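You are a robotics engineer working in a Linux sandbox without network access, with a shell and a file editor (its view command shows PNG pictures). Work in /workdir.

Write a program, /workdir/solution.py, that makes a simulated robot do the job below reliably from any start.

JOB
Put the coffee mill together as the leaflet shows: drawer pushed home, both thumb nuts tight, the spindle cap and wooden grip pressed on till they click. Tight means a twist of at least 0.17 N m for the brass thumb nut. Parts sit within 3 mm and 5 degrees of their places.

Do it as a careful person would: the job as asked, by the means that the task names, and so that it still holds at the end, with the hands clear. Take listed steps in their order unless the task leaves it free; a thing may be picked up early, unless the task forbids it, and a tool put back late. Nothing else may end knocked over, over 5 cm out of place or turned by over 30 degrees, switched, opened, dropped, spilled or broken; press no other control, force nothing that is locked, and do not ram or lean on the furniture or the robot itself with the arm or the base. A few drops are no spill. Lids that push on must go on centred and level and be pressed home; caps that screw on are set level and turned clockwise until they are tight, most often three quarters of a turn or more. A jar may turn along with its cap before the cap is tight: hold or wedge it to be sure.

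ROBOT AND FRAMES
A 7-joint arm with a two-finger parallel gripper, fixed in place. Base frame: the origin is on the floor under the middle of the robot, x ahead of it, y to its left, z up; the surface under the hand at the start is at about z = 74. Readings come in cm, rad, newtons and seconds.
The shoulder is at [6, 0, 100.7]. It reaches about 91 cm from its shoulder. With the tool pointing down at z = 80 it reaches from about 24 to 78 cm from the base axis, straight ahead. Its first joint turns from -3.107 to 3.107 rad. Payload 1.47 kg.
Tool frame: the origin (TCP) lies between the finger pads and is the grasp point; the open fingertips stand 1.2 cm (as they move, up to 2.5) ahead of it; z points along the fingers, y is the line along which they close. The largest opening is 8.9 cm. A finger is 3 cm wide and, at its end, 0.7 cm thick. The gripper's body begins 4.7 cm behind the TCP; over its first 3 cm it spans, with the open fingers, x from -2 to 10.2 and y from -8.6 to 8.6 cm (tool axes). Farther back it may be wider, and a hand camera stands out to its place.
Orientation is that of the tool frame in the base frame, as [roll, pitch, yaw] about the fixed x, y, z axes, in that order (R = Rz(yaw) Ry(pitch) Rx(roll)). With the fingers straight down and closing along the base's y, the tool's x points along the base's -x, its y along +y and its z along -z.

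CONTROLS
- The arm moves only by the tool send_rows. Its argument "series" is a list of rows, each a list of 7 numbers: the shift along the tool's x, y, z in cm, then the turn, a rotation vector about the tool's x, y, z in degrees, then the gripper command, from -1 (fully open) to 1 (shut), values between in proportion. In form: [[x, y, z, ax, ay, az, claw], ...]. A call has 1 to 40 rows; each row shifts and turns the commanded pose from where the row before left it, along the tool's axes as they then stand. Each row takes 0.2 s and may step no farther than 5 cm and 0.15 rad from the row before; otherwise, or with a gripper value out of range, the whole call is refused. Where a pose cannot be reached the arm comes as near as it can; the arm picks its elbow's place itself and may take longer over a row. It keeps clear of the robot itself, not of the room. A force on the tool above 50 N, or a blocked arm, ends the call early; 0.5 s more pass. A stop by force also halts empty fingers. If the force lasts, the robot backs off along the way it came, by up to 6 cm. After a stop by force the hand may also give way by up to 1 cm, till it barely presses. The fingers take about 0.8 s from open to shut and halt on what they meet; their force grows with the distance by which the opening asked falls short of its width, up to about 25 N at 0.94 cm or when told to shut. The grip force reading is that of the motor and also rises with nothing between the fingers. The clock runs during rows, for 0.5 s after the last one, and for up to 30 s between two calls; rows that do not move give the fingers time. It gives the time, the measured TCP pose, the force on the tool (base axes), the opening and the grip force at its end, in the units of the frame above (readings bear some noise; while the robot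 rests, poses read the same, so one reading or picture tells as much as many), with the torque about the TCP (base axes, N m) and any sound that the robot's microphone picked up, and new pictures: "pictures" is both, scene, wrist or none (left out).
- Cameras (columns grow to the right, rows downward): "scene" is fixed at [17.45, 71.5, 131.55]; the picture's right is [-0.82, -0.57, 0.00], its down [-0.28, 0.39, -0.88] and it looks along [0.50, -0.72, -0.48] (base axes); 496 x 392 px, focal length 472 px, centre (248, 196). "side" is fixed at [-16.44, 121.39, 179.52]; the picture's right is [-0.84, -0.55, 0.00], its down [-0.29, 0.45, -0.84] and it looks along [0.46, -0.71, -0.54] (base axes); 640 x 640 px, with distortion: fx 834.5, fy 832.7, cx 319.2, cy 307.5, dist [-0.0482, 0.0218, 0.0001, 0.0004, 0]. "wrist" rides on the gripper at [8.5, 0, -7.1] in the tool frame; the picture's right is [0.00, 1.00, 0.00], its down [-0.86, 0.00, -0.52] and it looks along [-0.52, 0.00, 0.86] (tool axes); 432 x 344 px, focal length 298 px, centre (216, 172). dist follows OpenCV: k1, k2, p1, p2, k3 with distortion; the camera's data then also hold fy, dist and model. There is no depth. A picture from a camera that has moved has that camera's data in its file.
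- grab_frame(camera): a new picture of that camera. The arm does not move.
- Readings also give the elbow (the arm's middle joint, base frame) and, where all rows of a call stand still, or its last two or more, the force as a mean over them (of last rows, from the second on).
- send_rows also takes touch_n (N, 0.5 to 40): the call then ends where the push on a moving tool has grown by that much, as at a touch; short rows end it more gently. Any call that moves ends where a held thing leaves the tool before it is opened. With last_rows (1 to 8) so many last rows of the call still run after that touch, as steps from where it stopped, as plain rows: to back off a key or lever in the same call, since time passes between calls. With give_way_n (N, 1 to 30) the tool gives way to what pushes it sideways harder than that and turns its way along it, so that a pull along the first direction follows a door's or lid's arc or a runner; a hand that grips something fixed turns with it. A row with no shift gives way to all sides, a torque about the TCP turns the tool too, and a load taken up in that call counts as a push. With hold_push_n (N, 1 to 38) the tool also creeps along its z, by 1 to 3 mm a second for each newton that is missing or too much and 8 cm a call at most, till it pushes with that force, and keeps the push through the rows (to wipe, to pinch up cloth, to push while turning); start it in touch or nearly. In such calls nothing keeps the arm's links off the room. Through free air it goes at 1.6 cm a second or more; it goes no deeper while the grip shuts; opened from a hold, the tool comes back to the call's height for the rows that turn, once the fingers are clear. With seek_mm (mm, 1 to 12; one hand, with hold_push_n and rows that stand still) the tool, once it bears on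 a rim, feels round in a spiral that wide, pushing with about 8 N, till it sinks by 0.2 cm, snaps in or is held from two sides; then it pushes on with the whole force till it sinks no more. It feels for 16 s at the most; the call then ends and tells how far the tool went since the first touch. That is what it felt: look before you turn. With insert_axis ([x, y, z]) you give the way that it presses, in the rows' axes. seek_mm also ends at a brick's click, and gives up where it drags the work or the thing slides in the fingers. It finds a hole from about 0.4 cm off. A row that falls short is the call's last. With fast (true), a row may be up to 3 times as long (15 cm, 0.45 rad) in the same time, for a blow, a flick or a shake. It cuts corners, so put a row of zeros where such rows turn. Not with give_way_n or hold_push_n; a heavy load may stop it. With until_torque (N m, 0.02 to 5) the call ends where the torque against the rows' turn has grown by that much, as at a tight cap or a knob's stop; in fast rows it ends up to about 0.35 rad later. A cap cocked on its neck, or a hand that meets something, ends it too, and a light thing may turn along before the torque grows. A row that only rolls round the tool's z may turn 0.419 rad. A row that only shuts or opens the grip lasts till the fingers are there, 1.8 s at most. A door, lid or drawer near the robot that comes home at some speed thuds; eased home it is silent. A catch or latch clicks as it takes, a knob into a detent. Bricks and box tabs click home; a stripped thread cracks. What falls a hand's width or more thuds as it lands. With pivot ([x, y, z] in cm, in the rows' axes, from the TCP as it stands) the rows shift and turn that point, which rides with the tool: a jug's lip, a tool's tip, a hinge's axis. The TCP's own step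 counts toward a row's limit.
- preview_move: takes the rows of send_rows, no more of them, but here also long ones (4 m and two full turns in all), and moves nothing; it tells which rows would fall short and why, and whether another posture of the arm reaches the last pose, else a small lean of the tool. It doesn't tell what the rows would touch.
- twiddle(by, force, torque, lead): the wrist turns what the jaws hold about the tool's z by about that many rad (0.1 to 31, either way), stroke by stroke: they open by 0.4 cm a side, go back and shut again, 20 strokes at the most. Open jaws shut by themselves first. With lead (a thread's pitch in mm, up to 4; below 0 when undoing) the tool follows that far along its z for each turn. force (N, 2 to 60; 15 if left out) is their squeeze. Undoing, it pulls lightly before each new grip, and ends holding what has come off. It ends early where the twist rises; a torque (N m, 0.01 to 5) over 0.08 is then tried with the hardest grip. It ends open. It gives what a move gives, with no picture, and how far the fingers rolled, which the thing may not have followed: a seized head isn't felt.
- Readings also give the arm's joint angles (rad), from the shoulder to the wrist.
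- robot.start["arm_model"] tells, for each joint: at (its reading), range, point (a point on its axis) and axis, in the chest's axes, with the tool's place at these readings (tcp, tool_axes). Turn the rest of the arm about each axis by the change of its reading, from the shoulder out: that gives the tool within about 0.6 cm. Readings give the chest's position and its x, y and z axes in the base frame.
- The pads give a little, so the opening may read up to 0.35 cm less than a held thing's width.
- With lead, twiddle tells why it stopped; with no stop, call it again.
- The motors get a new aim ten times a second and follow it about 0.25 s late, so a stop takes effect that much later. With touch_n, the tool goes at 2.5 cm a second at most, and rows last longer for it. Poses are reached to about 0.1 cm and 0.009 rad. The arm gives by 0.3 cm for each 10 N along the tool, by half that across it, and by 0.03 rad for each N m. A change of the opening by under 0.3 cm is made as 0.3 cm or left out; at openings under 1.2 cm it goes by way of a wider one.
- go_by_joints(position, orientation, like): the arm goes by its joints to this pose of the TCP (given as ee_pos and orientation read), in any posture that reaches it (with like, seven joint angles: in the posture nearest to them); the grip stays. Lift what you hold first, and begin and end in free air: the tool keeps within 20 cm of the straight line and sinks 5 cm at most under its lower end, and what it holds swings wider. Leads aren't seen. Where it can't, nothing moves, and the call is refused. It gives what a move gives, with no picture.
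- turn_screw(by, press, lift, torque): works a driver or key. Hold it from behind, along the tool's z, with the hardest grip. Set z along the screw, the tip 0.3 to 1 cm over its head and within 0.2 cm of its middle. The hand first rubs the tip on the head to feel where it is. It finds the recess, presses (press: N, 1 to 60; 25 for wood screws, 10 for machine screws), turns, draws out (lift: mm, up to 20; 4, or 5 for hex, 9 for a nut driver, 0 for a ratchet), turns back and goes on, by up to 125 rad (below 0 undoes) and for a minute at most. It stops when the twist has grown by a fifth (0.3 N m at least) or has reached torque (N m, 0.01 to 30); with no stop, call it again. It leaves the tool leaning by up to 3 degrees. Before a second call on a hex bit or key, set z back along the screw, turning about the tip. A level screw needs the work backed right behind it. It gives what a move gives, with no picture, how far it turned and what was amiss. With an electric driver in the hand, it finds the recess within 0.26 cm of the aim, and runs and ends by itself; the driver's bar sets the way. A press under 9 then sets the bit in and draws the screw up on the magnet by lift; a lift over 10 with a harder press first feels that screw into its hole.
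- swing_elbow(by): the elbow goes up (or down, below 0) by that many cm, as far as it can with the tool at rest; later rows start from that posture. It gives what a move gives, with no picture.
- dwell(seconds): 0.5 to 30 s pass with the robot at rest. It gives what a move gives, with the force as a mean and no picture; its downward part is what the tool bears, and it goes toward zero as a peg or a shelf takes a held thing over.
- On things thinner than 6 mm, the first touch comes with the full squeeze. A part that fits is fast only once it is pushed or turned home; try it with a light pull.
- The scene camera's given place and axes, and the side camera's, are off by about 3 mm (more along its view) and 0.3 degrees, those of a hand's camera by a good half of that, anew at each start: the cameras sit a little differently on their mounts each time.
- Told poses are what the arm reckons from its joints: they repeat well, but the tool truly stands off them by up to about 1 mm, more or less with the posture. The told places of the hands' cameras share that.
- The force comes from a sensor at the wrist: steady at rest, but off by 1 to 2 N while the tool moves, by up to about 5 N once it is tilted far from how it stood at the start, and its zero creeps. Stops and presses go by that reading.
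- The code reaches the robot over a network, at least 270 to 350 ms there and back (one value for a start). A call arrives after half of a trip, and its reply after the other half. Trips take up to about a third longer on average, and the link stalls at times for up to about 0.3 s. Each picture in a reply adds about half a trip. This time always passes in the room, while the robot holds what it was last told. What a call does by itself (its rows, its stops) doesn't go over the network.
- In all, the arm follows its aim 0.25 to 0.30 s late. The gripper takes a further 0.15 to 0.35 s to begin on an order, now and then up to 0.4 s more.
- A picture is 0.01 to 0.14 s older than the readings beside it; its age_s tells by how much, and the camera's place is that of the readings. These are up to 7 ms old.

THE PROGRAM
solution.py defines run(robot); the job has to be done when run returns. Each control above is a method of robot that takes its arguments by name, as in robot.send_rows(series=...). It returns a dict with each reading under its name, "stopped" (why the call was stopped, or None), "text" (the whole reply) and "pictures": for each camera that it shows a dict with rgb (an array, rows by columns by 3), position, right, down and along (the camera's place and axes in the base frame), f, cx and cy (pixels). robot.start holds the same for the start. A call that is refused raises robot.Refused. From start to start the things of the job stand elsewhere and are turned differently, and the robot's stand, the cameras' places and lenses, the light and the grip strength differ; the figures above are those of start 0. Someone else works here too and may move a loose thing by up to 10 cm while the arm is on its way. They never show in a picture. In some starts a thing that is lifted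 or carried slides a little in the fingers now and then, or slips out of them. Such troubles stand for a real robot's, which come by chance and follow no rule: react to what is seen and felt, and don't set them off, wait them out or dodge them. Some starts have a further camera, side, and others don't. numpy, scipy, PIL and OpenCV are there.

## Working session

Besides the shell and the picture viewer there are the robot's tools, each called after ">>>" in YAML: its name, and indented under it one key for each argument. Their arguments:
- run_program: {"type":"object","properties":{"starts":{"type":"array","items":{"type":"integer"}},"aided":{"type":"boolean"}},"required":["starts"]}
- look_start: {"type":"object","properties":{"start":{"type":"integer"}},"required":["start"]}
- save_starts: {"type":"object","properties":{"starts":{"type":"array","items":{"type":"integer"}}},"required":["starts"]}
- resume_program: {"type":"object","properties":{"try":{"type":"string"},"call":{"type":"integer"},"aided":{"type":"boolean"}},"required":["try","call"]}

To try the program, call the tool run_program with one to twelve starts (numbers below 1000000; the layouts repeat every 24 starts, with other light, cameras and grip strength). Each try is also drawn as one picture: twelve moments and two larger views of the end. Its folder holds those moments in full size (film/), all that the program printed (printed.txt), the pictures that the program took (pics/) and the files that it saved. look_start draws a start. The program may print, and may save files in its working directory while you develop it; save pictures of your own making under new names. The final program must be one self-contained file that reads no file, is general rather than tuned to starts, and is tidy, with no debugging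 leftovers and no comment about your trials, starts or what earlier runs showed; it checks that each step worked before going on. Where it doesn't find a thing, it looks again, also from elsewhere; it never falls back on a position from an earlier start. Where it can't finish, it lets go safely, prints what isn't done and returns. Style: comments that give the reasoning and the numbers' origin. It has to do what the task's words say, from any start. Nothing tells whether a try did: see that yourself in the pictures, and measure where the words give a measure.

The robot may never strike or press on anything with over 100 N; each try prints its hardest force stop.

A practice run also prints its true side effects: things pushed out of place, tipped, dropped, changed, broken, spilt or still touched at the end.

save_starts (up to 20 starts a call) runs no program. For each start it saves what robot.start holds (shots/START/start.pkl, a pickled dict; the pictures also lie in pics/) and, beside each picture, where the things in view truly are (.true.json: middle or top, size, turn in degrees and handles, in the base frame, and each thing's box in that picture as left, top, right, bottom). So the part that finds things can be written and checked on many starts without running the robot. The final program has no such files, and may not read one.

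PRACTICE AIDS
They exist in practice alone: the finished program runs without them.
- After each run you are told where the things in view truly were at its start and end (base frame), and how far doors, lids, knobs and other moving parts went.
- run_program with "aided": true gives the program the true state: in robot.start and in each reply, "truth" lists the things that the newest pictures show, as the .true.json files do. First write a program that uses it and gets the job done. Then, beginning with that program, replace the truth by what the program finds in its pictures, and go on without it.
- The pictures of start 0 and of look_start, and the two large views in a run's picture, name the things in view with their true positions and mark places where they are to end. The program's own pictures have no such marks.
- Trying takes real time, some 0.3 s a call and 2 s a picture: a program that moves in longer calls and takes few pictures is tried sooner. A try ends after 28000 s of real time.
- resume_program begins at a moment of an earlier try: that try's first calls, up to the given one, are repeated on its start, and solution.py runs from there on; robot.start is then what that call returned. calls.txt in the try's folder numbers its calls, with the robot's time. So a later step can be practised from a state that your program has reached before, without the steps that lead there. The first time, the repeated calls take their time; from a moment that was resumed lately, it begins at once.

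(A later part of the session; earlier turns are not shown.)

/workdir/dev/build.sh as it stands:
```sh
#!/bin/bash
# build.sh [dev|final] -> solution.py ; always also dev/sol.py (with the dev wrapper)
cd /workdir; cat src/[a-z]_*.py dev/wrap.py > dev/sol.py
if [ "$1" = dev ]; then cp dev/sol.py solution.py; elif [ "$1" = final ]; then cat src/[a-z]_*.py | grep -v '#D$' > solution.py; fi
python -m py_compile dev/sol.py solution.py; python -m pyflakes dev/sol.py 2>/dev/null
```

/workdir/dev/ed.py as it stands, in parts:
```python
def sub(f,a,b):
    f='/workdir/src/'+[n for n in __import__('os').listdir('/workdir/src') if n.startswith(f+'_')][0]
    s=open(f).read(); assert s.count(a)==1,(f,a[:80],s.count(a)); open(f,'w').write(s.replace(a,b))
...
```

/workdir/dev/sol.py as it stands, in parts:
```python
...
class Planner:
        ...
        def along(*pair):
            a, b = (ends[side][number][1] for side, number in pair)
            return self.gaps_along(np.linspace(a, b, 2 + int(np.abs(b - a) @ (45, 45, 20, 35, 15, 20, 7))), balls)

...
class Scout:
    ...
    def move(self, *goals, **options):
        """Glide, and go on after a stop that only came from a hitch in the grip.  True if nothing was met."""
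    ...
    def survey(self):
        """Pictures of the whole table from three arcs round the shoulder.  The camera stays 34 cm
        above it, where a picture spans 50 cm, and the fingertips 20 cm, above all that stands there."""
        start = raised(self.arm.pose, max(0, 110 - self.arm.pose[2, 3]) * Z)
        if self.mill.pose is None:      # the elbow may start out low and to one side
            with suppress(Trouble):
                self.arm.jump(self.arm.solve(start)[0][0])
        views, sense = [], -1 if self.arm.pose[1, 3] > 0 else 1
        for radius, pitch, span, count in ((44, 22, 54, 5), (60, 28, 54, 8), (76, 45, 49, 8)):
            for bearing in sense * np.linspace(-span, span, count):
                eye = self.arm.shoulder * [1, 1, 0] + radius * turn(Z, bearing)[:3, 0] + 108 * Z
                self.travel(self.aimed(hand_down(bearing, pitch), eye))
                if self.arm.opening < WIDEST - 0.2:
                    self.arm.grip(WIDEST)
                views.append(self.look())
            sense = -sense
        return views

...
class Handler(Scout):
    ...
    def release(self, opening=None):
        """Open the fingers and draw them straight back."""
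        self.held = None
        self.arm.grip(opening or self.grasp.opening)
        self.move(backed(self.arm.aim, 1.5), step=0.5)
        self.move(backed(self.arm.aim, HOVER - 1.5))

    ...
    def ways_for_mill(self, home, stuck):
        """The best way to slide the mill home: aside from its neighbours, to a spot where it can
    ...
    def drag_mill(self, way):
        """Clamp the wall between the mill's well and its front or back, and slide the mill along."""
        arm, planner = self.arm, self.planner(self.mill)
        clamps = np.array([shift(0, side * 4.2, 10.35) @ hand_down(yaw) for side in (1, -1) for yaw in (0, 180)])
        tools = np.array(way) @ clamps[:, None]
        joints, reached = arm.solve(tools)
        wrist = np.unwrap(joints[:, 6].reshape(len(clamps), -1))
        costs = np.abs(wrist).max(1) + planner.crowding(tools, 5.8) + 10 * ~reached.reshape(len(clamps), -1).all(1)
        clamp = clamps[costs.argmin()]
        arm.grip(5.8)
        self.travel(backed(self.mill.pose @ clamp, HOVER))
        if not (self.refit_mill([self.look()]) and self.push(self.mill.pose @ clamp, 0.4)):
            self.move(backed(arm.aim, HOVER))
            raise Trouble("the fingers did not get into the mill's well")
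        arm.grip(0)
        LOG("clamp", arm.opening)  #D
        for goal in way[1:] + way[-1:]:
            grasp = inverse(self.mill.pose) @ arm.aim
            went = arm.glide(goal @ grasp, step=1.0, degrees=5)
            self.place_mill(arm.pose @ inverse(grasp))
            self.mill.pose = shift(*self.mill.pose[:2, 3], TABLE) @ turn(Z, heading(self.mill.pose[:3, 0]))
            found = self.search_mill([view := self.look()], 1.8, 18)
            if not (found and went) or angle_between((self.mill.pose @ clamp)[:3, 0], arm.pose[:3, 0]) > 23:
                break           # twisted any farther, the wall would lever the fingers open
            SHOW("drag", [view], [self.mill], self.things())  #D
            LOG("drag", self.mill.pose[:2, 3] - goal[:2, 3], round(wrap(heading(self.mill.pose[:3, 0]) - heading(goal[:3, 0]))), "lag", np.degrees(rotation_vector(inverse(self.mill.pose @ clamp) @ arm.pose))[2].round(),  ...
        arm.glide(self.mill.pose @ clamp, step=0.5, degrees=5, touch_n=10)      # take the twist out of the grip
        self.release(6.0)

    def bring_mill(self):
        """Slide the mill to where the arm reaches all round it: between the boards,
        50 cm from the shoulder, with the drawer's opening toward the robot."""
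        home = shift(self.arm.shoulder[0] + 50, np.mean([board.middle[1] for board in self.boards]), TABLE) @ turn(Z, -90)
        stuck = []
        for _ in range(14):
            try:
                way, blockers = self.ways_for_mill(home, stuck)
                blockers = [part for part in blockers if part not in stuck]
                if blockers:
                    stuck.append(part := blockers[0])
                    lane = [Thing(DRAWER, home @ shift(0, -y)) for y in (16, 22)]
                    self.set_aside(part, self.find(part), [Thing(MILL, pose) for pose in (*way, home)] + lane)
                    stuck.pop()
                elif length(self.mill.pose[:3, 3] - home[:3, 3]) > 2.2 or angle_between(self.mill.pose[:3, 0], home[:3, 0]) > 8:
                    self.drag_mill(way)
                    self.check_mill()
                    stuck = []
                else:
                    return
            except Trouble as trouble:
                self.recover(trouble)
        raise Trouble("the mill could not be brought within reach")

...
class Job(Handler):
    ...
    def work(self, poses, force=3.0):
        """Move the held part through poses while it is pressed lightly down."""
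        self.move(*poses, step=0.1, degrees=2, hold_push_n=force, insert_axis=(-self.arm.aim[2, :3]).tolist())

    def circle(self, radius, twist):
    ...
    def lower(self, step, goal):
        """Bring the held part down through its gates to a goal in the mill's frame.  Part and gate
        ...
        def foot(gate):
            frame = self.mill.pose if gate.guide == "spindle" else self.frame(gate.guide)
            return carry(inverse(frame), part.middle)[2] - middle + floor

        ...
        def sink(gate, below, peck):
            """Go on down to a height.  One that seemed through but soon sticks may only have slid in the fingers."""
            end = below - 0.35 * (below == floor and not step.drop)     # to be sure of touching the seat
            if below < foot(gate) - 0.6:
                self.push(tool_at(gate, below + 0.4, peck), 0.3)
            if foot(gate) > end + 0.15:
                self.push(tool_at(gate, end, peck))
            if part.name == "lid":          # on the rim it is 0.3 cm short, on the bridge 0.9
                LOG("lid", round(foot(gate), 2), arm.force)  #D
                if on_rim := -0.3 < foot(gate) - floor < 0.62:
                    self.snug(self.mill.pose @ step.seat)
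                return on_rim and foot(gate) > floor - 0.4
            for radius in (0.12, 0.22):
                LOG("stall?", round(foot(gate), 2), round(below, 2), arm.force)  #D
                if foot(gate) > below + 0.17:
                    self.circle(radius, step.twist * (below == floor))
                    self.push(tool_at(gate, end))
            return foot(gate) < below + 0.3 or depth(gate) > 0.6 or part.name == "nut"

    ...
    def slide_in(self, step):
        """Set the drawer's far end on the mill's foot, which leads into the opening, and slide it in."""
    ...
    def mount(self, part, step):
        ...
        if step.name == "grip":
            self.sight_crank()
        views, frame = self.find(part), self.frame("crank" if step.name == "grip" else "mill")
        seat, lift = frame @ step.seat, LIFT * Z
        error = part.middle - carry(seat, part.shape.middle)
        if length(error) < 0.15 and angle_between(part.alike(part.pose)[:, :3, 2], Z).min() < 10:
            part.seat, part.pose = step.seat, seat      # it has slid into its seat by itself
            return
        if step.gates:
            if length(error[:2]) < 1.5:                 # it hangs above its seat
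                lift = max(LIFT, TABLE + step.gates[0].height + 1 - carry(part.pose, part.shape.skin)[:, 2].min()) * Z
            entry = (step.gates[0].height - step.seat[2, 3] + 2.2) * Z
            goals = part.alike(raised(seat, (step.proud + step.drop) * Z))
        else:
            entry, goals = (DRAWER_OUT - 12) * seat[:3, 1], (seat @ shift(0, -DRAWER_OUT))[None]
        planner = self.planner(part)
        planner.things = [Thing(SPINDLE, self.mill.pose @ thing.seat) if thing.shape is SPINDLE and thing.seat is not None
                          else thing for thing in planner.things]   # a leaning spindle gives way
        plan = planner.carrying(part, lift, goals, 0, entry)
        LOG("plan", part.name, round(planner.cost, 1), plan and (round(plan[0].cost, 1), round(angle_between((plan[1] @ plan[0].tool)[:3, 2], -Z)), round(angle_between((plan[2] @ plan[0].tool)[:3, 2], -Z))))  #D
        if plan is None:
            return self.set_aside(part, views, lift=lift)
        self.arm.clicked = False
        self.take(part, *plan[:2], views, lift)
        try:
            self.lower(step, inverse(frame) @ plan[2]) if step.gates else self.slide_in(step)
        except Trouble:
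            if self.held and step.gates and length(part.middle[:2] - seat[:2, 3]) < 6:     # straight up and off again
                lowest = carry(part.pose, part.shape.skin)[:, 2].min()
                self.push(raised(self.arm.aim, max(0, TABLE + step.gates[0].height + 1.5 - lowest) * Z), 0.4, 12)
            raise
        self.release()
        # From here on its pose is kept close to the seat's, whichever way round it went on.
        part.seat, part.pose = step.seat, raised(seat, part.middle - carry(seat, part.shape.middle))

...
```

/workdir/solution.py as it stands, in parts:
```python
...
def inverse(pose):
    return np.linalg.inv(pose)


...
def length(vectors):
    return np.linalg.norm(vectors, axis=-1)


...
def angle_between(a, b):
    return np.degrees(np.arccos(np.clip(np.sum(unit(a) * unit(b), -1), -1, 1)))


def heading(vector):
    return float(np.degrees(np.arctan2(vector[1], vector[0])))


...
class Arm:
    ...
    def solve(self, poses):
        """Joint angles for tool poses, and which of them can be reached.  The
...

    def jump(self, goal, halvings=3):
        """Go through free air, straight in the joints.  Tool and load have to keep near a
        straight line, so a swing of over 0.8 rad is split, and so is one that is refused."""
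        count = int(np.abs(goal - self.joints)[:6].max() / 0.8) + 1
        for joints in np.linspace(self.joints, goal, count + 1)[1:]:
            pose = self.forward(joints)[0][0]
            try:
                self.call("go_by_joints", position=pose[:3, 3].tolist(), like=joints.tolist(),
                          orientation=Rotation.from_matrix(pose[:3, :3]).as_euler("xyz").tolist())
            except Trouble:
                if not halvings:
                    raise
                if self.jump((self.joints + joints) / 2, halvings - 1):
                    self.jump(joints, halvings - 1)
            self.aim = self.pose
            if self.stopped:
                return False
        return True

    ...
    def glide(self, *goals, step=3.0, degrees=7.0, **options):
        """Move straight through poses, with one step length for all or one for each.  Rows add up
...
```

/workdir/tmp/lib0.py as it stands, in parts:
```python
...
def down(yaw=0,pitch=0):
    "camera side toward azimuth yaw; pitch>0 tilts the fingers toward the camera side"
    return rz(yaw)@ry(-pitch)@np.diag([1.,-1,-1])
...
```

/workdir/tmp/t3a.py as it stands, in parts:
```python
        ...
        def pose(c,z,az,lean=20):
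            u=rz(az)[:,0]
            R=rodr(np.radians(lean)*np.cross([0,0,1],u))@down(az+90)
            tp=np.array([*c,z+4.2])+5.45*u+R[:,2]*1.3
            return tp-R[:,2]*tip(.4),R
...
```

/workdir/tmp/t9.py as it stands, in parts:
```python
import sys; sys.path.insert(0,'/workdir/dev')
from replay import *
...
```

```bash
cd /workdir && cat src/e_find.py src/f_plan.py
```

```text
# ---------------------------------------------------------------- finding things

# Ranges of View.tint for each kind of surface: lowest and highest of its three numbers.
GREEN = (-0.55, -0.05, -0.7), (-0.25, 0.2, 0.7)
BLACK = (-0.6, -0.1, -9), (0.05, 0.6, -0.85)
STEEL = (-0.6, 0.13, -1.6), (-0.08, 0.6, 1.2)
DULL_STEEL = (-0.6, -0.15, -1.8), (0.0, 0.6, -0.05)   # it mirrors the board or the table
BRASS = (-0.35, -3, -1.8), (0.32, -0.1, 1.2)
PALE_BRASS = (-0.35, -3, -1.8), (0.13, -0.05, 1.2)
BRONZE = (0.12, -1.2, -1.8), (0.5, -0.1, 1.2)
RED = (0.36, -0.1, -1.2), (1.2, 0.5, 1.0)
OAK = (-0.1, -0.18, -1.2), (0.1, 0.18, 0.8)
WOOD = (-0.15, -0.7, -1.6), (0.35, 0.15, 0.7)

GRID = np.stack(np.meshgrid(np.arange(24, 97, 0.5), np.arange(-80, 80, 0.5), indexing="ij"), -1)    # over the table


def within(tints, colour):
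    return ((tints > colour[0]) & (tints < colour[1])).all(-1)


def lattice(reach, step, first=X, second=Y):
    """Offsets that fill a disc."""
    line = np.arange(-(reach // step), reach // step + 0.5) * step
    offsets = (line[:, None, None] * first + line[:, None] * second).reshape(-1, 3)
    return offsets[length(offsets) <= reach + 1e-6]


def tilt_of(pose):
    return float(angle_between(pose[:3, 2], Z))


class Part(Thing):
    """A part of the mill, with the places where the fingers can pinch it.  It looks the
    same at `spins` turns round its axis (0: at every turn), and with `flips` also
    upside down.  Fallen over, it leans by `lies` degrees."""

    def __init__(self, name, shape, colour, pinches, spins=0, flips=False, lies=90):
        super().__init__(shape)
        self.name, self.colour, self.pinches = name, colour, tuple(pinches)
        self.spins, self.flips, self.lies = spins, flips, lies
        self.last = None        # where it was last known to be
        self.moves = 0          # how often it was moved to get a better grasp
        self.phantoms = []      # where it seemed to be, till the fingers closed on nothing
        self.seat = None        # its place in the mill's frame, once it is on the mill

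    def lose(self):
        self.last, self.pose, self.seat = self.middle, None, None

    def alike(self, pose):
        """The poses that can't be told from this one."""
        sides = [np.eye(4)] + self.flips * [turn(Y, 180, self.shape.middle)]
        return np.array([pose @ turn(Z, yaw) @ side for side in sides for yaw in range(0, 360, 360 // (self.spins or 24))])

    def settle(self):
        """A fit tells a small part's lean only to a few degrees, so one that nearly stands or lies flat is taken to do so."""
        tilt = tilt_of(self.pose)
        for flat in (0, 180) + (90,) * (self.lies == 90):
            if self.shape.size < 2.5 and abs(flat - tilt) < 6.5:
                self.pose = turn(np.cross(Z, self.pose[:3, 2]), flat - tilt, self.middle) @ self.pose

    def likelihood(self, pose):
        """Most parts stand upright, or nearly so on a board's edge; few lean oddly."""
        tilt = min(tilt_of(pose), 180 - tilt_of(pose)) if self.flips else tilt_of(pose)
        return 1.0 if tilt < 20 else 0.95 if abs(tilt - self.lies) < 15 else 0.85

    def attitudes(self, upright):
        """Turns to try in a search, so close together that no edge is over 3 mm off."""
        step = min(20, np.degrees(0.6 / self.shape.size))

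        def angles(span):
            return np.linspace(0, span, int(np.ceil(span / step)), False)

        if self.spins:
            sides = [(X, 0)] if upright else [(X, 90), (X, -90), (X, 180), (X, 155), (Y, 90), (Y, -90), (Y, 168)]
            return [turn(Z, yaw) @ turn(*side) for side in sides for yaw in angles(360 / self.spins)]
        if upright:             # a wide part may stand with one side on a board's edge
            return [np.eye(4)] + [turn(Z, yaw) @ turn(Y, 11) for yaw in range(0, 360, 30) if 1.9 < self.shape.bounds[1, 0]]
        tilts = np.r_[angles(90)[1:], 90, [] if self.flips else 180 - angles(90)]
        return [turn(Z, yaw / max(0.02, np.sin(np.radians(tilt)))) @ turn(Y, tilt)
                for tilt in tilts for yaw in angles(360 * max(0.02, np.sin(np.radians(tilt))))]


def colour_share(views, colours, z, things=()):
    """For each point of the grid at a height, the share of pictures that show it in
    one of these colours, and the number of pictures that show it past the things."""
    points = np.dstack([GRID, np.full(GRID.shape[:2], z)])
    right, seen = np.zeros(GRID.shape[:2]), np.zeros(GRID.shape[:2])
    for view in views:
        pixels = view.project(points)[0]
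        shown, tints = view.pick(view.area_beside(things), pixels), view.tint(pixels)
        seen += shown
        right += shown & np.any([within(tints, colour) for colour in colours], 0)
    return right / np.maximum(seen, 1), seen


def patches(mask, least):
    """The grid points of each patch that covers so many square cm, the largest first."""
    labels, count = ndimage.label(ndimage.binary_opening(mask, iterations=2))
    found = [GRID[labels == number + 1] for number in range(count)]
    return sorted((np.float32(patch) for patch in found if len(patch) / 4 > least), key=len, reverse=True)


def learn_table_tint(lens, views):
    """Most of what the pictures show is the table, whose wood is redder than green and greener than blue."""
    lens.table_tint = np.zeros(3)
    points = np.c_[GRID[::4, ::4].reshape(-1, 2), np.full(GRID[::4, ::4, 0].size, TABLE)]
    tints = np.concatenate([view.tint(view.project(points[view.shows(points)])[0]) for view in views])
    lens.table_tint = np.median(tints[tints[:, 0] - tints[:, 1] > 0.2], 0)


def find_boards(views):
    """The two largest green patches, the left one first."""
    green = patches(colour_share(views, [GREEN], TABLE + BOARD)[0] > 0.3, 300)[:2]
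    if len(green) < 2:
        raise Trouble("the two boards with the parts are not in sight")
    boards = []
    for shape, patch in zip((LEFT_BOARD, RIGHT_BOARD), sorted(green, key=lambda patch: -patch[:, 1].mean())):
        middle, _, yaw = cv2.minAreaRect(patch)
        boards.append(Thing(shape, shift(*middle, TABLE) @ turn(Z, wrap(yaw, 90))))
        fit(boards[-1], nearest_views(views, boards[-1].middle, 9), doubt=STANDING, reaches=(12, 8, 5, 3))
    return boards


def find_leaflet(views, board):
    """The leaflet's foot runs along the far edge of the right board."""
    pose, offsets = shift(*board.pose[:2, 3], TABLE) @ shift(16.3, -3), lattice(6, 0.3)
    scores = sum(view.sweep(LEAFLET, pose, offsets) for view in nearest_views(views, pose[:3, 3] + 8 * Z, 5))
    return Thing(LEAFLET, shift(*offsets[scores.argmax()]) @ pose)


def find_clutter(views, things):
    """Things such as cloths that have no part in the job: patches in neither the table's
    nor the boards' colour, and larger than any part.  Each is boxed in 4 cm high."""
    share, seen = colour_share(views, [OAK, GREEN], TABLE + 1, things)
    foreign = ndimage.gaussian_filter(np.float32((share < 0.3) & (seen > 0)), 2.5) > 0.6
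    outlines = [cv2.convexHull(patch)[:, 0] for patch in patches(foreign, 160)]
    return [Thing(Shape(Solid(outline, (0, 4))), shift(z=TABLE)) for outline in outlines]


def find_mill(views):
    """The mill has the only wide black disc; its edges then tell how it is turned."""
    disc = np.float32(length(np.dstack(np.mgrid[-8:9, -8:9])) < 8.5)
    blackness = cv2.filter2D(colour_share(views, [BLACK], TABLE + 9.3)[0], -1, disc / disc.sum())
    place = np.array([*GRID.reshape(-1, 2)[blackness.argmax()], TABLE])
    views, offsets = nearest_views(views, place + 9 * Z, 7), lattice(1.5, 0.3)
    scores = np.array([sum(view.sweep(MILL, shift(*place) @ turn(Z, yaw), offsets) for view in views)
                       for yaw in range(0, 180, 3)])
    yaw, offset = np.unravel_index(scores.argmax(), scores.shape)
    mill = Thing(MILL, shift(*place + offsets[offset]) @ turn(Z, 3 * yaw))
    if face_front(mill, views) < 0.35:
        raise Trouble("the mill is not in sight")
    return mill


def face_front(mill, views):
    """Only the drawer's opening and the wider foot tell the mill's front from its back."""
    other = Thing(MILL, mill.pose @ turn(Z, 180))
    scores = [fit(thing, views, doubt=STANDING, reaches=(8, 5, 3, 2)) for thing in (mill, other)]
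    if scores[1] > scores[0]:
        mill.pose = other.pose
    return max(scores)


def nearest_views(views, point, count):
    """The pictures that look most nearly at a point."""
    return sorted(views, key=lambda view: angle_between(point - view.camera[:3, 3], view.camera[:3, 2])
                  + 30 * ~view.shows(point))[:count]


def seeds(part, views, things, z, homes, count, earlier=()):
    """Places at a height where sharp edges crowd that have the part's colour on one side, belong to none of
    the things known, and are new since any earlier pictures.  Those near one of its likely homes come first."""
    crowd, seen = np.zeros(GRID.shape[:2]), np.zeros(GRID.shape[:2])
    boards = [thing for thing in things if SLAB in thing.shape.solids]
    for view in views:
        free = view.area_beside(thing for thing in things if thing not in boards and thing.middle[2] > z - 1.2)
        pixels, normals = view.edges
        sides = [within(view.tint(pixels + side * normals), part.colour) for side in (2, -2)]
        pixels = pixels[view.pick(free, pixels) & (sides[0] | sides[1])]
        points = view.on_level(pixels, z)
        worth = view.project(points)[1] / view.focal
        for board in boards:
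            worth *= np.abs(SLAB.distance(carry(inverse(board.pose), points) * [1, 1, 0] + 0.4 * Z) - 0.1) > 0.49
        if earlier:
            twin = min(earlier, key=lambda other: length(other.camera[:3, 3] - view.camera[:3, 3]))
            worth *= view.pick(view.change(twin), pixels)
        crowd += np.histogram2d(*points[:, :2].T, [np.r_[line, 99] - 0.25 for line in (GRID[:, 0, 0], GRID[0, :, 1])],
                                weights=worth)[0]
        seen += view.shows(np.dstack([GRID, np.full(GRID.shape[:2], z)]))
    size = min(part.shape.size, 4.5)
    crowd = ndimage.gaussian_filter(crowd / (seen + 0.5), 1.4 * size)
    peaks = (crowd == ndimage.maximum_filter(crowd, int(3 * size) | 1)) & (crowd > 0.003)
    away = np.min([length(GRID[peaks] - home[:2]) for home in homes], 0)
    return [np.array([*place, z]) for place in GRID[peaks][np.argsort(-crowd[peaks] / (1 + (away / 28) ** 4))[:count]]]


def colour_of(thing, views, others):
    tints = [np.zeros((0, 3))]
    for view in views:
        points = carry(thing.pose, thing.shape.core)
        points = points[view.shows(points)]
        tints.append(view.tint(view.project(points[~hidden(points, view.camera[:3, 3], others)])[0]))
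    tints = np.concatenate(tints)
    return np.median(tints, 0) if len(tints) else np.full(3, 9.0)


def belief(part, pose, views, others):
    """The score of a pose.  It counts for nothing inside something or in mid air, for less if most of it
    is hidden, and for less the more its colour is off; metal mirrors what is round it, so a little is no fault."""
    guess = Thing(part.shape, pose)
    views, skin = nearest_views(views, guess.middle, 5), carry(pose, part.shape.skin)
    near = [other for other in others if length(other.middle - guess.middle) < other.shape.radius + part.shape.radius + 1]
    gap = min([skin[:, 2].min() - TABLE] + [other.distance(skin).min() for other in near])
    shared = sum(np.mean(other.distance(carry(pose, part.shape.core)) < -0.05) for other in near if isinstance(other, Part))
    if abs(gap) > 0.7 or shared > 0.1:
        return 0.0
    tint = colour_of(guess, views, others)
    off = length((tint - np.clip(tint, *part.colour)) / (0.15, 0.15, 0.4))
    found, total = evidence(guess, views, others)
    return found / max(total, 0.5 * evidence(guess, views)[1]) * part.likelihood(pose) * (1 - 0.5 * gap ** 2) * np.exp(-off ** 2)


def best_shift(shape, pose, views, offsets, held=False):
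    scores = np.mean([view.sweep(shape, pose, offsets, held) for view in views], 0)
    return scores.max(), shift(*offsets[scores.argmax()]) @ pose


def first(pair):
    return pair[0]


def guesses(part, seed, views, upright):
    """The poses near a seed that the pictures speak for most."""
    size = part.shape.size
    views, offsets = nearest_views(views, seed, 4), lattice(0.7 + 0.9 * size, 0.2 + 0.025 * size)
    found = []
    for attitude in part.attitudes(upright):
        height = -carry(attitude, part.shape.skin - part.shape.middle)[:, 2].min()
        pose = shift(*seed + (height - 0.9) * Z) @ attitude @ shift(*-part.shape.middle)
        found.append(best_shift(part.shape, pose, views[:2 if size > 4 else 1], offsets))
    best = []
    for _, pose in sorted(found, key=first)[-10:]:
        # One picture leaves the distance open: slide along its line of sight till the others agree.
        sight = unit(carry(pose, part.shape.middle) - views[0].camera[:3, 3])
        worth, pose = best_shift(part.shape, pose, views, np.arange(-2, 2.1, 0.2)[:, None] * sight)
        best.append((worth * part.likelihood(pose), pose))
    return best


def climb(shape, pose, views):
    """Better a guess in steps that are wide enough to get past a neighbouring edge."""
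    cube = 0.2 * np.array(list(itertools.product(range(-3, 4), repeat=3)))
    step = min(12, np.degrees(0.4 / shape.size))
    worth, pose = best_shift(shape, pose, views, cube)
    for _ in range(4):
        middle = carry(pose, shape.middle)
        turned = max((best_shift(shape, turn(axis, sign * step, middle) @ pose, views, cube[length(cube) < 0.45])
                      for axis in (X, Y, Z) for sign in (1, -1)), key=first)
        if turned[0] < worth + 0.005:
            break
        worth, pose = turned
    return pose


def locate(part, views, others, places, upright, fits=6):
    """Search pictures for a part at some places, upright or in all other attitudes.
    Gives the best score and its pose."""
    best = 0.0, None
    for _, pose in sorted((guess for seed in places for guess in guesses(part, seed, views, upright)), key=first)[::-1][:fits]:
        nearest = nearest_views(views, carry(pose, part.shape.middle), 5)
        guess = Thing(part.shape, climb(part.shape, pose, nearest[:4]))
        fit(guess, nearest, others, (1, 1, 0.3, 15, 15, 15), reaches=(4, 2.5, 2, 1.5))
        best = max(best, (belief(part, guess.pose, views, others), guess.pose), key=first)
        if best[0] > 0.75:
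            break
    return best


# True fits score 0.55 to 0.9.  Chance edges get up to 0.4, and a wrong shape on a real thing up to 0.55.
SURE, CLEAR, FAIR = 0.64, 0.55, 0.42


def find_parts(parts, views, things, homes):
    """Give each of these parts its pose, if the pictures show it.  The clear cases
    are settled first, so that a doubtful one can't take the place of another part."""
    things, hopes = list(things), {part: (0.0, None) for part in parts}

    def settle(part, least):
        if hopes[part][0] > least:
< truncated lines 293-296 >
...          things.append(part)

    for upright, least in ((True, SURE), (True, SURE - 0.08), (False, SURE)):
        for part in list(hopes):
            count = int(np.clip((28 if upright else 12) / part.shape.size, 3, 14))
            places = seeds(part, views, things, TABLE + 1.5, homes, count)
            hopes[part] = max(hopes[part], locate(part, views, things, places, upright), key=first)
            settle(part, least if part.shape.size > 4 else SURE)    # a long outline seldom fits by chance
    for part in sorted(hopes, key=lambda part: -hopes[part][0]):
        settle(part, FAIR)


# ---------------------------------------------------------------- keeping clear

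WALL = 98.0                     # the wall behind the table, less a centimetre


@lru_cache(maxsize=64)
def hand_balls(opening):
    """Balls (x, y, z, radius) that fill the hand, in the tool's frame; the sizes are
    the task's, and for the links and the camera's bracket those seen in pictures."""
    tip, half, balls = finger_reach(opening), opening / 2, []
    for side in (1, -1):
        balls += [(x, side * (half + y), tip - 0.1, 0.1) for x in (-1.4, 0, 1.4) for y in (0.1, 0.6)]
        balls += [(x, side * (half + r), tip - back, r) for back, r in ((0.35, 0.35), (1, 0.38), (1.7, 0.42), (2.5, 0.48), (3.3, 0.55))
                  for x in np.linspace(r - 1.5, 1.5 - r, 4)]
        balls += [(x, side * (half + out), tip - back, r) for back, out, r in ((4.6, 1.15, 1.15), (6.1, 2.1, 1.4), (7.7, 3.0, 1.6))
                  for x in (-0.6, 0.6)]
    balls += [(x, y, -5.6, 1.0) for x in (-1.4, 0, 1.4) for y in np.linspace(-4.2, 4.2, 7)]
    balls += [(0, y, -8.3, 2.9) for y in (-2.4, 0, 2.4)] + [(0, 0, z, 4.2) for z in (-13, -18, -23)]
    balls += [(-4.7, y, -10.2, 2.0) for y in (-1.2, 1.2)] + [(9, 0, -7, 2.1), (6.8, 0, -8.8, 1.6), (4.5, 0, -10.5, 1.6)]
    return np.array(balls)


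def posed(poses, balls):
    """Balls carried by each of many poses."""
    centres = balls[:, :3] @ np.swapaxes(poses[..., :3, :3], -1, -2) + poses[..., None, :3, 3]
    return np.concatenate([centres, np.broadcast_to(balls[:, 3:], (*centres.shape[:-1], 1))], -1)


def dots(points):
    return np.c_[points, np.zeros(len(points))]


def forearm_balls(pivots):
    """Balls round the forearm and the wrist, for rows of the joints' pivots."""
    shares = np.linspace(0.2, 1, 5)[:, None]
    centres = pivots[:, None, 3] * (1 - shares) + pivots[:, None, 5] * shares
    return np.concatenate([centres, np.full((*centres.shape[:-1], 1), 6.5)], -1)


def clearance(balls, things, room=True, limit=3.0):
    """The smallest gap, up to a limit, between each row of balls and the things, the table and the wall."""
    flat = balls.reshape(-1, 4)
    centres, radii = flat[:, :3], flat[:, 3]
    gaps = np.full(len(flat), limit)
    if room:
        gaps = np.minimum(gaps, np.minimum(centres[:, 2] - TABLE, WALL - centres[:, 0]) - radii)
    low, high = (centres - radii[:, None]).min(0) - limit, (centres + radii[:, None]).max(0) + limit
    for thing in things:
        middle, half = thing.middle, np.abs(thing.pose[:3, :3]) @ (thing.shape.bounds[1] - thing.shape.middle)
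        if (middle - half > high).any() or (middle + half < low).any():
            continue
        near = np.nonzero(centres[:, 2] - radii < middle[2] + half[2] + limit)[0]
        near = near[(np.abs(centres[near, :2] - middle[:2]) - half[:2]).max(1) < radii[near] + limit]
        for solid in thing.shape.solids if len(near) else ():
            own = carry(solid.back @ inverse(thing.pose), centres[near])
            close = np.maximum(solid.bounds[0] - own, own - solid.bounds[1]).max(1) < radii[near] + gaps[near]
            if close.any():
                gaps[near[close]] = np.minimum(gaps[near[close]], solid.distance(own[close]) - radii[near[close]])
    return gaps.reshape(balls.shape[:-1]).min(-1)


def raised(poses, vector):
    return shift(*vector) @ poses


def backed(poses, distance):
    return poses @ shift(z=-distance)


# ---------------------------------------------------------------- grasps

class Pinch:
    """A line on a part that can lie between the pads, which then close along `across` to `width`."""

    def __init__(self, width, foot, top, across=Y, cost=0.0):
        self.width, self.across, self.cost = width, unit(across), cost
        self.foot, self.top = (end * Z if np.isscalar(end) else np.array(end, float) for end in (foot, top))


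class Grasp:
    """The tool's pose in a part's frame, and the fingers' opening on it and beside it."""

    def __init__(self, tool, width, opening, cost=0.0):
        self.tool, self.width, self.opening, self.cost = tool, width, opening, cost


HOVER = 6.0                     # the fingers come in and go out straight over this distance


def ways_in(tools):
    return np.stack([backed(tools, way) for way in (0, 0.8, 2, 3.6, HOVER)], -3)


@lru_cache(maxsize=None)
def grasps_on(shape, pinches):
    """The ways to lay the pads on a shape's pinches: from all round, more or less deep,
    in the pads' middle or off it.  The more of the line they cover, the surer they hold."""
    grasps, alone = [], [Thing(shape, np.eye(4))]
    for pinch in pinches:
        span, along = length(pinch.top - pinch.foot), unit(pinch.top - pinch.foot)
        line, reach = np.linspace(pinch.foot, pinch.top, 21), finger_reach(pinch.width)
        frame = shift(*line[10])
        frame[:3, :3] = np.transpose([np.cross(along, pinch.across), pinch.across, -along])
        depths = np.r_[span / 2 - 0.1, np.arange(min(0.35, span / 2) - span / 2, span / 2 + 1.3, 0.2 + span / 10)]
        ways = np.array(list(itertools.product(depths, (0, -0.85, 0.85))) + [(0.3, -1.18), (0.3, 1.18)])
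        tools = np.array([frame @ turn(Y, pitch) for pitch in range(-180, 180, 15)])[:, None] @ np.array(
            [shift(aside, 0, depth - reach) for depth, aside in ways])
        x, _, z, _ = np.moveaxis(posed(inverse(tools), dots(line)), -1, 0)
        inside = np.minimum(1.45 - np.abs(x), np.minimum(reach - z, z - reach + 3.8))
        covered, deepest = span * np.mean(inside > 0.02, -1), inside.max(-1)
        costs = (pinch.cost + 3 * (1 - np.minimum(covered / min(span, 2.6), 1))
                 + 2 * np.maximum(0, 1 - deepest) + np.interp(np.abs(ways[:, 1]), (0, 0.85, 1.18), (0, 0.4, 4)))
        # Seen end-on, a part hides the pin that it has to find, and its own lean doesn't show.
        slant = angle_between(tools[..., :3, :3] @ (-8.5, 0, 7.1 + reach), Z)
        costs += 4 * np.maximum(0, 1 - np.minimum(slant, 180 - slant) / 35)
        holds = (covered > min(0.45, 0.6 * span)) & (deepest > 0.28)
        for room, cramped in ((1.5, 0), (0.8, 1.5)):
            gaps = clearance(posed(ways_in(tools[holds]), hand_balls(pinch.width + room)), alone, False, 0.3).min(1)
            grasps += [Grasp(tool, pinch.width, pinch.width + room, cost + cramped)
                       for tool, cost, gap in zip(tools[holds], costs[holds], gaps) if gap > 0.22]
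    return grasps


def nip_depths(tips, skin):
    """For poses of the fingertips' middle: how far inside the edges of both pads they
    would touch a part.  One that is touched at an edge gets squeezed out."""
    x, y, z, _ = np.moveaxis(posed(inverse(tips), dots(skin)), -1, 0)
    inside = np.minimum(1.5 - np.abs(x), -z)
    sides = [np.where(inside > 0, side * y, -9) for side in (1, -1)]
    return np.min([np.where(side > side.max(1, keepdims=True) - 0.08, inside, 0).max(1) for side in sides], 0)


class Planner:
    """Chooses how the hand takes and sets down a part, and its way between poses, among known things."""

    def __init__(self, arm, things, barred=()):
        self.arm, self.things, self.barred = arm, things, barred

    def awkwardness(self, tools):
        """A cost for hand poses: leaning is bad, and so is a wrist turned far from its middle, or a pose like one
        that has failed.  The arm's kinematics keep the point 25 cm behind the TCP 21 to 72 cm from the shoulder."""
        lean = angle_between(tools[..., :3, 2], -Z)
        outward = (tools[..., :3, 3] - self.arm.shoulder) * [1, 1, 0]
        level = (tools[..., :3, 0] + tools[..., :3, 2] * tools[..., 2:3, 0]) * [1, 1, 0]
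        stretch = length(tools[..., :3, 3] - 25 * tools[..., :3, 2] - self.arm.shoulder)
        failed = sum((length(tools[..., :3, 3] - pose[:3, 3]) < 2.5) & (np.abs(tools[..., :3, 1] @ pose[:3, 1]) > 0.85)
                     for pose in self.barred)
        return np.where((lean < 95) & (stretch > 21) & (stretch < 72),
                        (lean / 22) ** 2 + (angle_between(level, outward) / 130) ** 2 + 5 * failed, np.inf)

    def crowding(self, poses, opening):
        """A cost for the smallest gap round the hand along each row of poses."""
        gaps = clearance(posed(poses, hand_balls(opening)), self.things, limit=1.5).min(1)
        return np.where(gaps > 0.06, 0.35 / np.maximum(gaps, 0.06) - 0.35 / 1.5, np.inf)

    def stretching(self, poses):
        """A cost for the arm's posture along each row of poses."""
        joints, reached = self.arm.solve(poses)
        reached &= clearance(forearm_balls(self.arm.forward(joints)[1]), self.things, limit=1.1) > 1
        joints = joints.reshape(len(poses), -1, 7)
        # Straight rows would flip the wrist where its middle joint passes through zero, except in the arm's own plane.
        smooth = (np.abs(joints[..., 5]).min(1) > 0.22) | (np.abs(joints[..., 4]).max(1) < 0.25)
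        smooth &= np.ptp(joints, axis=1).max(1) < 1.0
        cost = np.maximum(0, 0.9 - joints[..., 3].min(1)) + np.maximum(0, np.abs(joints[..., 6]).max(1) - 2.7)
        return np.where(reached.reshape(len(poses), -1).all(1) & smooth, 6 * cost, np.inf)

    def cheapest(self, grasp, tools, costs, way, most=np.inf):
        """Of some places where the fingers could take or leave a part, the best: its cost and its number.
        The open hand comes or goes along its axis, and the closed one along `way`."""
        numbers = np.nonzero(costs < most)[0]
        if len(numbers):
            numbers = numbers[np.argsort(rough := costs[numbers] + self.crowding(tools[numbers, None], grasp.opening))]
            numbers = numbers[:min(6, np.sum(rough < most))]
        if not len(numbers):
            return np.inf, None
        coming = ways_in(tools[numbers])
        going = np.stack([raised(tools[numbers], share * way) for share in (0, 0.15, 0.4, 0.7, 1)], 1)
        costs = costs[numbers] + np.maximum(self.crowding(coming, grasp.opening), self.crowding(going, grasp.width))
        left = costs < most
        if left.any():
            costs[left] += self.stretching(np.stack([coming[left, 0], coming[left, -1], going[left, -1]], 1))
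        return costs.min(), numbers[costs.argmin()]

    def carrying(self, part, lift, goals, extra, entry, best=24.0):
        """The cheapest grasp that takes a part and brings it to one of the goals: the grasp, the part's
        pose as the grasp takes it, and the goal.  None if all cost more than leaning by 60 degrees."""
        starts, grasps = part.alike(part.pose), grasps_on(part.shape, part.pinches)

        def leaning(poses, grasp):
            tools = poses @ grasp.tool
            corner = tools[:, 2, 3] + finger_reach(grasp.width) * tools[:, 2, 2] - 1.5 * np.abs(tools[:, 2, 0])
            return np.where(corner > TABLE + 0.05, self.awkwardness(tools), np.inf)

        takes = np.array([leaning(starts, grasp) for grasp in grasps])
        grasps, takes = list(itertools.compress(grasps, able := takes.min(1) < best)), takes[able]
        puts = np.reshape([1.5 * leaning(goals, grasp) + extra for grasp in grasps], (-1, len(goals)))
        bounds = [grasp.cost for grasp in grasps] + takes.min(1) + puts.min(1)
        choice = None
        for number in np.argsort(bounds):
            grasp, most = grasps[number], best - 0.15 - 0.02 * best     # a small gain isn't worth the search
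            if bounds[number] >= most:
                break
            put, goal = self.cheapest(grasp, goals @ grasp.tool, puts[number], entry, most - grasp.cost - takes[number].min())
            take, start = self.cheapest(grasp, starts @ grasp.tool, takes[number], lift, most - grasp.cost - put)
            if grasp.cost + take + put < best:
                best, choice = grasp.cost + take + put, (grasp, starts[start], goals[goal])
        self.cost = best  #D
        return choice

    def gaps_along(self, joints, balls):
        tools, pivots, _ = self.arm.forward(joints)
        return tools, np.minimum(clearance(posed(tools, balls), self.things), clearance(forearm_balls(pivots), self.things))

    def route(self, goal, balls):
        """Joint angles to go through to a pose, straight in the joints from one to the next:
        directly, or over poses above the start and the end.  None if there is no such way."""
        heights = (3, 7, 12, 18, 25)
        ends = []
        for pose, joints in ((self.arm.pose, self.arm.joints), (goal, self.arm.solve(goal)[0][0])):
            inward = unit((self.arm.shoulder - pose[:3, 3]) * [1, 1, 0])
            solved, reached = self.arm.solve([raised(pose, height * (Z + pull * inward)) for height in heights for pull in (0, 0.5, 1.2)])
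            ends.append([(0, joints)] + [(height + 2, options[able.argmax()]) for height, options, able
                                         in zip(heights, solved.reshape(-1, 3, 7), reached.reshape(-1, 3)) if able.any()])
        rims, rim_gaps = self.gaps_along([end[0][1] for end in ends], balls)

        @lru_cache(maxsize=None)
        def along(*pair):
            a, b = (ends[side][number][1] for side, number in pair)
            return self.gaps_along(np.linspace(a, b, 2 + int(np.abs(b - a) @ (45, 45, 20, 35, 15, 20, 7))), balls)

        def free(care, *pair):
            # The arm cuts corners, so a way keeps 2 cm clear, except right above an end that is itself tighter.
            tools, gaps = along(*pair)
            need = np.min([min(gap, 0.7 * care * gap) - 0.05 + 0.3 * care * length(tools[:, :2, 3] - rim[:2, 3])
                           for rim, gap in zip(rims, rim_gaps)], 0)
            return (gaps > np.minimum(need, 2.0 * care)).all()

        def ladder(care, side, top):
            """Straight in the joints is bowed in the room, so a way up may have to call at lower poses."""
            for rung in range(top):
                if free(care, (side, rung), (side, top)) and (below := ladder(care, side, rung)):
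                    return below + [ends[side][top][1]]
            return [] if top else [ends[side][0][1]]

        pairs = sorted(itertools.product(*(range(len(end)) for end in ends)),
                       key=lambda pair: ends[0][pair[0]][0] + ends[1][pair[1]][0])
        for care, (i, j) in itertools.product((1, 0.3), pairs):
            if (up := ladder(care, 0, i)) and (down := ladder(care, 1, j)) and free(care, (0, i), (1, j)):
                return up[1:] + down[::-1]
        return None
```

```bash
cd /workdir && cp -r src src_044 && cat dev/ed.py && cat > tmp/e1.py <<'E'
import sys; sys.path.insert(0,'/workdir/dev')
from ed import *
sub('b','''    def jump(self, goal, halvings=3):
        """Go through free air, straight in the joints.  Tool and load have to keep near a
        straight line, so a swing of over 0.8 rad is split, and so is one that is refused."""
        count = int(np.abs(goal - self.joints)[:6].max() / 0.8) + 1
''','''    def jump(self, goal, swing=0.8, halvings=3):
        """Go through free air, straight in the joints.  Tool and load have to keep near a
        straight line, so a wider swing (rad) is split, and so is one that is refused."""
        count = int(np.abs(goal - self.joints)[:6].max() / swing) + 1
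''')
sub('b','''                if self.jump((self.joints + joints) / 2, halvings - 1):
                    self.jump(joints, halvings - 1)
''','''                if self.jump((self.joints + joints) / 2, swing, halvings - 1):
                    self.jump(joints, swing, halvings - 1)
''')
sub('h','''                self.arm.jump(self.arm.solve(start)[0][0])
''','''                self.arm.jump(self.arm.solve(start)[0][0], swing=np.inf)
''')
sub('i','''"""Clamp the wall between the mill's well and its front or back, and slide the mill along."""
''','''"""Clamp the wall between the mill's well and its front or back, and slide the mill along.
        That takes up to 15 N.  False if it stuck."""
''')
sub('i',"went = arm.glide(goal @ grasp, step=1.0, degrees=5)","went = arm.glide(goal @ grasp, step=1.0, degrees=5, touch_n=26)")
sub('i','''        self.release(6.0)

    def bring''','''        self.release(6.0)
        return went

    def bring''')
sub('i','''        stuck = []
        for _ in range(14):
            try:
                way, blockers = self.ways_for_mill(home, stuck)
''','''        stuck, near = [], 2.2
        for _ in range(14):
            try:
                way, blockers = self.ways_for_mill(home, stuck)
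                off = inverse(home) @ self.mill.pose
''')
sub('i','''                elif length(self.mill.pose[:3, 3] - home[:3, 3]) > 2.2 or angle_between(self.mill.pose[:3, 0], home[:3, 0]) > 8:
                    self.drag_mill(way)
''','''                elif length(off[:3, 3]) > near or abs(heading(off[:3, 0])) > 8:
                    if not self.drag_mill(way):
                        near = 3.5      # the arm can work there too, with a little less choice
''')
sub('j','''        self.move(*poses, step=0.1, degrees=2, hold_push_n=force, insert_axis=(-self.arm.aim[2, :3]).tolist())
''','''        down = -self.arm.aim[2, :3]
        self.move(*poses, step=0.1, degrees=2, hold_push_n=force, insert_axis=down.tolist(), touch_n=25)
''')
sub('j','''                if foot(gate) > below + 0.17:
''','''                if foot(gate) > below + 0.17 + step.drop / 2:
''')
sub('j','''            self.lower(step, inverse(frame) @ plan[2]) if step.gates else self.slide_in(step)
''','''            if step.gates:
                self.lower(step, inverse(frame) @ plan[2])
            else:
                self.slide_in(step)
''')
E
python tmp/e1.py && bash dev/build.sh final && awk 'length>120' solution.py | wc -l; awk 'length>110' solution.py | wc -l;  awk 'length>100' solution.py | wc -l; wc solution.py; awk 'length>120 {print NR": "$0}' solution.py
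```

```text
def sub(f,a,b):
    f='/workdir/src/'+[n for n in __import__('os').listdir('/workdir/src') if n.startswith(f+'_')][0]
    s=open(f).read(); assert s.count(a)==1,(f,a[:80],s.count(a)); open(f,'w').write(s.replace(a,b))
def between(f,a,z,b):
    "replace from the start of a up to (not including) z"
    f='/workdir/src/'+[n for n in __import__('os').listdir('/workdir/src') if n.startswith(f+'_')][0]
    s=open(f).read(); assert s.count(a)==1,(f,a[:80],s.count(a)); i=s.index(a); k=s.index(z,i+1) if z else len(s); open(f,'w').write(s[:i]+b+s[k:])
119
259
  2435  16451 131682 solution.py
459: CRANK_END = Shape(Solid([(0, 0), (0.8, 0), (0.8, 1.3), (0.32, 1.3), (0.32, 3.05), (0.2, 3.2), (0, 3.2)], at=shift(THROW)))
473:     *(post(x, y, 0.32, 1.9, dark=True) for x, y in ((-0.5, 10.5), (-0.5, 5), (-0.5, -1), (-6.5, -1), (-0.5, -6.5), (-7, -8))),
850:         return np.array([pose @ turn(Z, yaw) @ side for side in sides for yaw in range(0, 360, 360 // (self.spins or 24))])
853:         """A fit tells a small part's lean only to a few degrees, so one that nearly stands or lies flat is taken to do so."""
875:             return [np.eye(4)] + [turn(Z, yaw) @ turn(Y, 11) for yaw in range(0, 360, 30) if 1.9 < self.shape.bounds[1, 0]]
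1010:     near = [other for other in others if length(other.middle - guess.middle) < other.shape.radius + part.shape.radius + 1]
1012:     shared = sum(np.mean(other.distance(carry(pose, part.shape.core)) < -0.05) for other in near if isinstance(other, Part))
1018:     return found / max(total, 0.5 * evidence(guess, views)[1]) * part.likelihood(pose) * (1 - 0.5 * gap ** 2) * np.exp(-off ** 2)
1067:     for _, pose in sorted((guess for seed in places for guess in guesses(part, seed, views, upright)), key=first)[::-1][:fits]:
1115:         balls += [(x, side * (half + r), tip - back, r) for back, r in ((0.35, 0.35), (1, 0.38), (1.7, 0.42), (2.5, 0.48), (3.3, 0.55))
1117:         balls += [(x, side * (half + out), tip - back, r) for back, out, r in ((4.6, 1.15, 1.15), (6.1, 2.1, 1.4), (7.7, 3.0, 1.6))
1305:             put, goal = self.cheapest(grasp, goals @ grasp.tool, puts[number], entry, most - grasp.cost - takes[number].min())
1313:         return tools, np.minimum(clearance(posed(tools, balls), self.things), clearance(forearm_balls(pivots), self.things))
1322:             solved, reached = self.arm.solve([raised(pose, height * (Z + pull * inward)) for height in heights for pull in (0, 0.5, 1.2)])
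1324:                                          in zip(heights, solved.reshape(-1, 3, 7), reached.reshape(-1, 3)) if able.any()])
1372:     hub = [Pinch(2.4, 0.05, 1.3, Y), Pinch(2.4, 0.05, 1.3, -Y, 3)]     # on the arm's side, the camera can't see the spindle
1373:     hub += both_ways(1.14, (3.3, 0, 0.55), (3.3, 0, 1.2), Y, 4) + both_ways(0.64, (THROW, 0, 1.4), (THROW, 0, 3.1), X, 6)
1375:     knob += [pinch for x in (0, -0.9, 0.9) for pinch in both_ways(4.35, (x - 0.6, 3.37, 0.5), (x + 0.6, 3.37, 0.5), Y, 8)]
1377:     walls = [pinch for x in (0, -2.6, 2.6) for pinch in both_ways(0.99, (x, -0.5, 3.0), (x, -0.5, 4.8), Y, 0.4 * abs(x))]
1378:     walls += [pinch for x in (-4.38, 4.38) for y in (2.0, 5.5, 9) for pinch in both_ways(0.48, (x, y, 2), (x, y, 4), X, 3)]
1423:          Step("spindle", shift(z=6.02), (10.4, "mill"), (7.6, "mill"), slack=0.5),      # beside its bearing it is 1.4 short
1595:         guesses = [best_shift(MILL, self.mill.pose @ turn(Z, yaw), views, offsets) for yaw in range(-swing, swing + 1, 2)]
1606:         """Fit a loose part afresh in close pictures, and give the score.  From afar, a small one that lies may pass for upright."""
1633:         """A part may lie on the mill at any height, so the search starts from each spot where a small ball would rest."""
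1695:             near = part.pose is not None and length(part.middle - thing.middle) < 15 + part.shape.size + thing.shape.size
1730:         fit(part, views + [view], others, (0.3, 0.3, 0.2, lean, lean, 3 if part.spins else 0.001), start, reaches=(3, 2, 1.5))
1734:         if not (self.push(backed(tool, 1.2), 0.5) and self.push(tool, 0.2)) and length(arm.pose[:3, 3] - tool[:3, 3]) > 0.25:
1813:         spot = spots[np.argmax(8 * room - length(spots - part.middle) + 30 * (length((spots - part.middle)[:, :2]) > 4))]
1821:             planner, hands = self.planner(part), np.array([shift(*spot + 2.7 * Z) @ hand_down(yaw + 180, 55) for yaw in yaws])
1822:             retake = planner.awkwardness(hands) + planner.crowding(ways_in(hands), 4) + planner.stretching(ways_in(hands))
1824:                      for k in np.argsort(retake)[:6] for lean in (part.lies, 90)[:1 + (part.lies < 70)] for drop in drops]
1941:         for corner in corners[best, 1:]:    # the mill twists in the fingers, so it is looked at every 3 cm or 15 degrees
1942:             way += list(np.linspace(way[-1], corner, 1 + int(np.ceil(np.abs((corner - way[-1]) / (3, 3, 15)).max() - 0.1)))[1:])
1977:         home = shift(self.arm.shoulder[0] + 50, np.mean([board.middle[1] for board in self.boards]), TABLE) @ turn(Z, -90)
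2063:         scores = [fit(guess, views, others, doubt, self.mill.pose, (4, 2.5, 2, 1.5), pivot=np.zeros(3)) for guess in guesses]
2196:             if length(self.held.pose[:3, 3] - carry(self.mill.pose, step.seat[:3, 3])) < 6.5:   # the roof keeps it from tipping
2284:             for start in (part.pose, seat, best_shift(part.shape, seat, views, np.arange(-0.2, 9, 0.1)[:, None] * way)[1]):
2286:                 found.append((fit(guess, views, others, (0.4, 0.4, 0.4, 5, 5, 5 if part.spins else 0.001), start), guess.pose))
2293:                 part.pose = pose if part.name in WOBBLY else raised(seat, carry(pose, part.shape.middle) - carry(seat, part.shape.middle))
2320:         planner.things = [Thing(SPINDLE, self.mill.pose @ thing.seat) if thing.shape is SPINDLE and thing.seat is not None
2367:         """Pressing the cap and the grip may have turned the crank.  Lead it back with the fingers loosely round the grip."""
```

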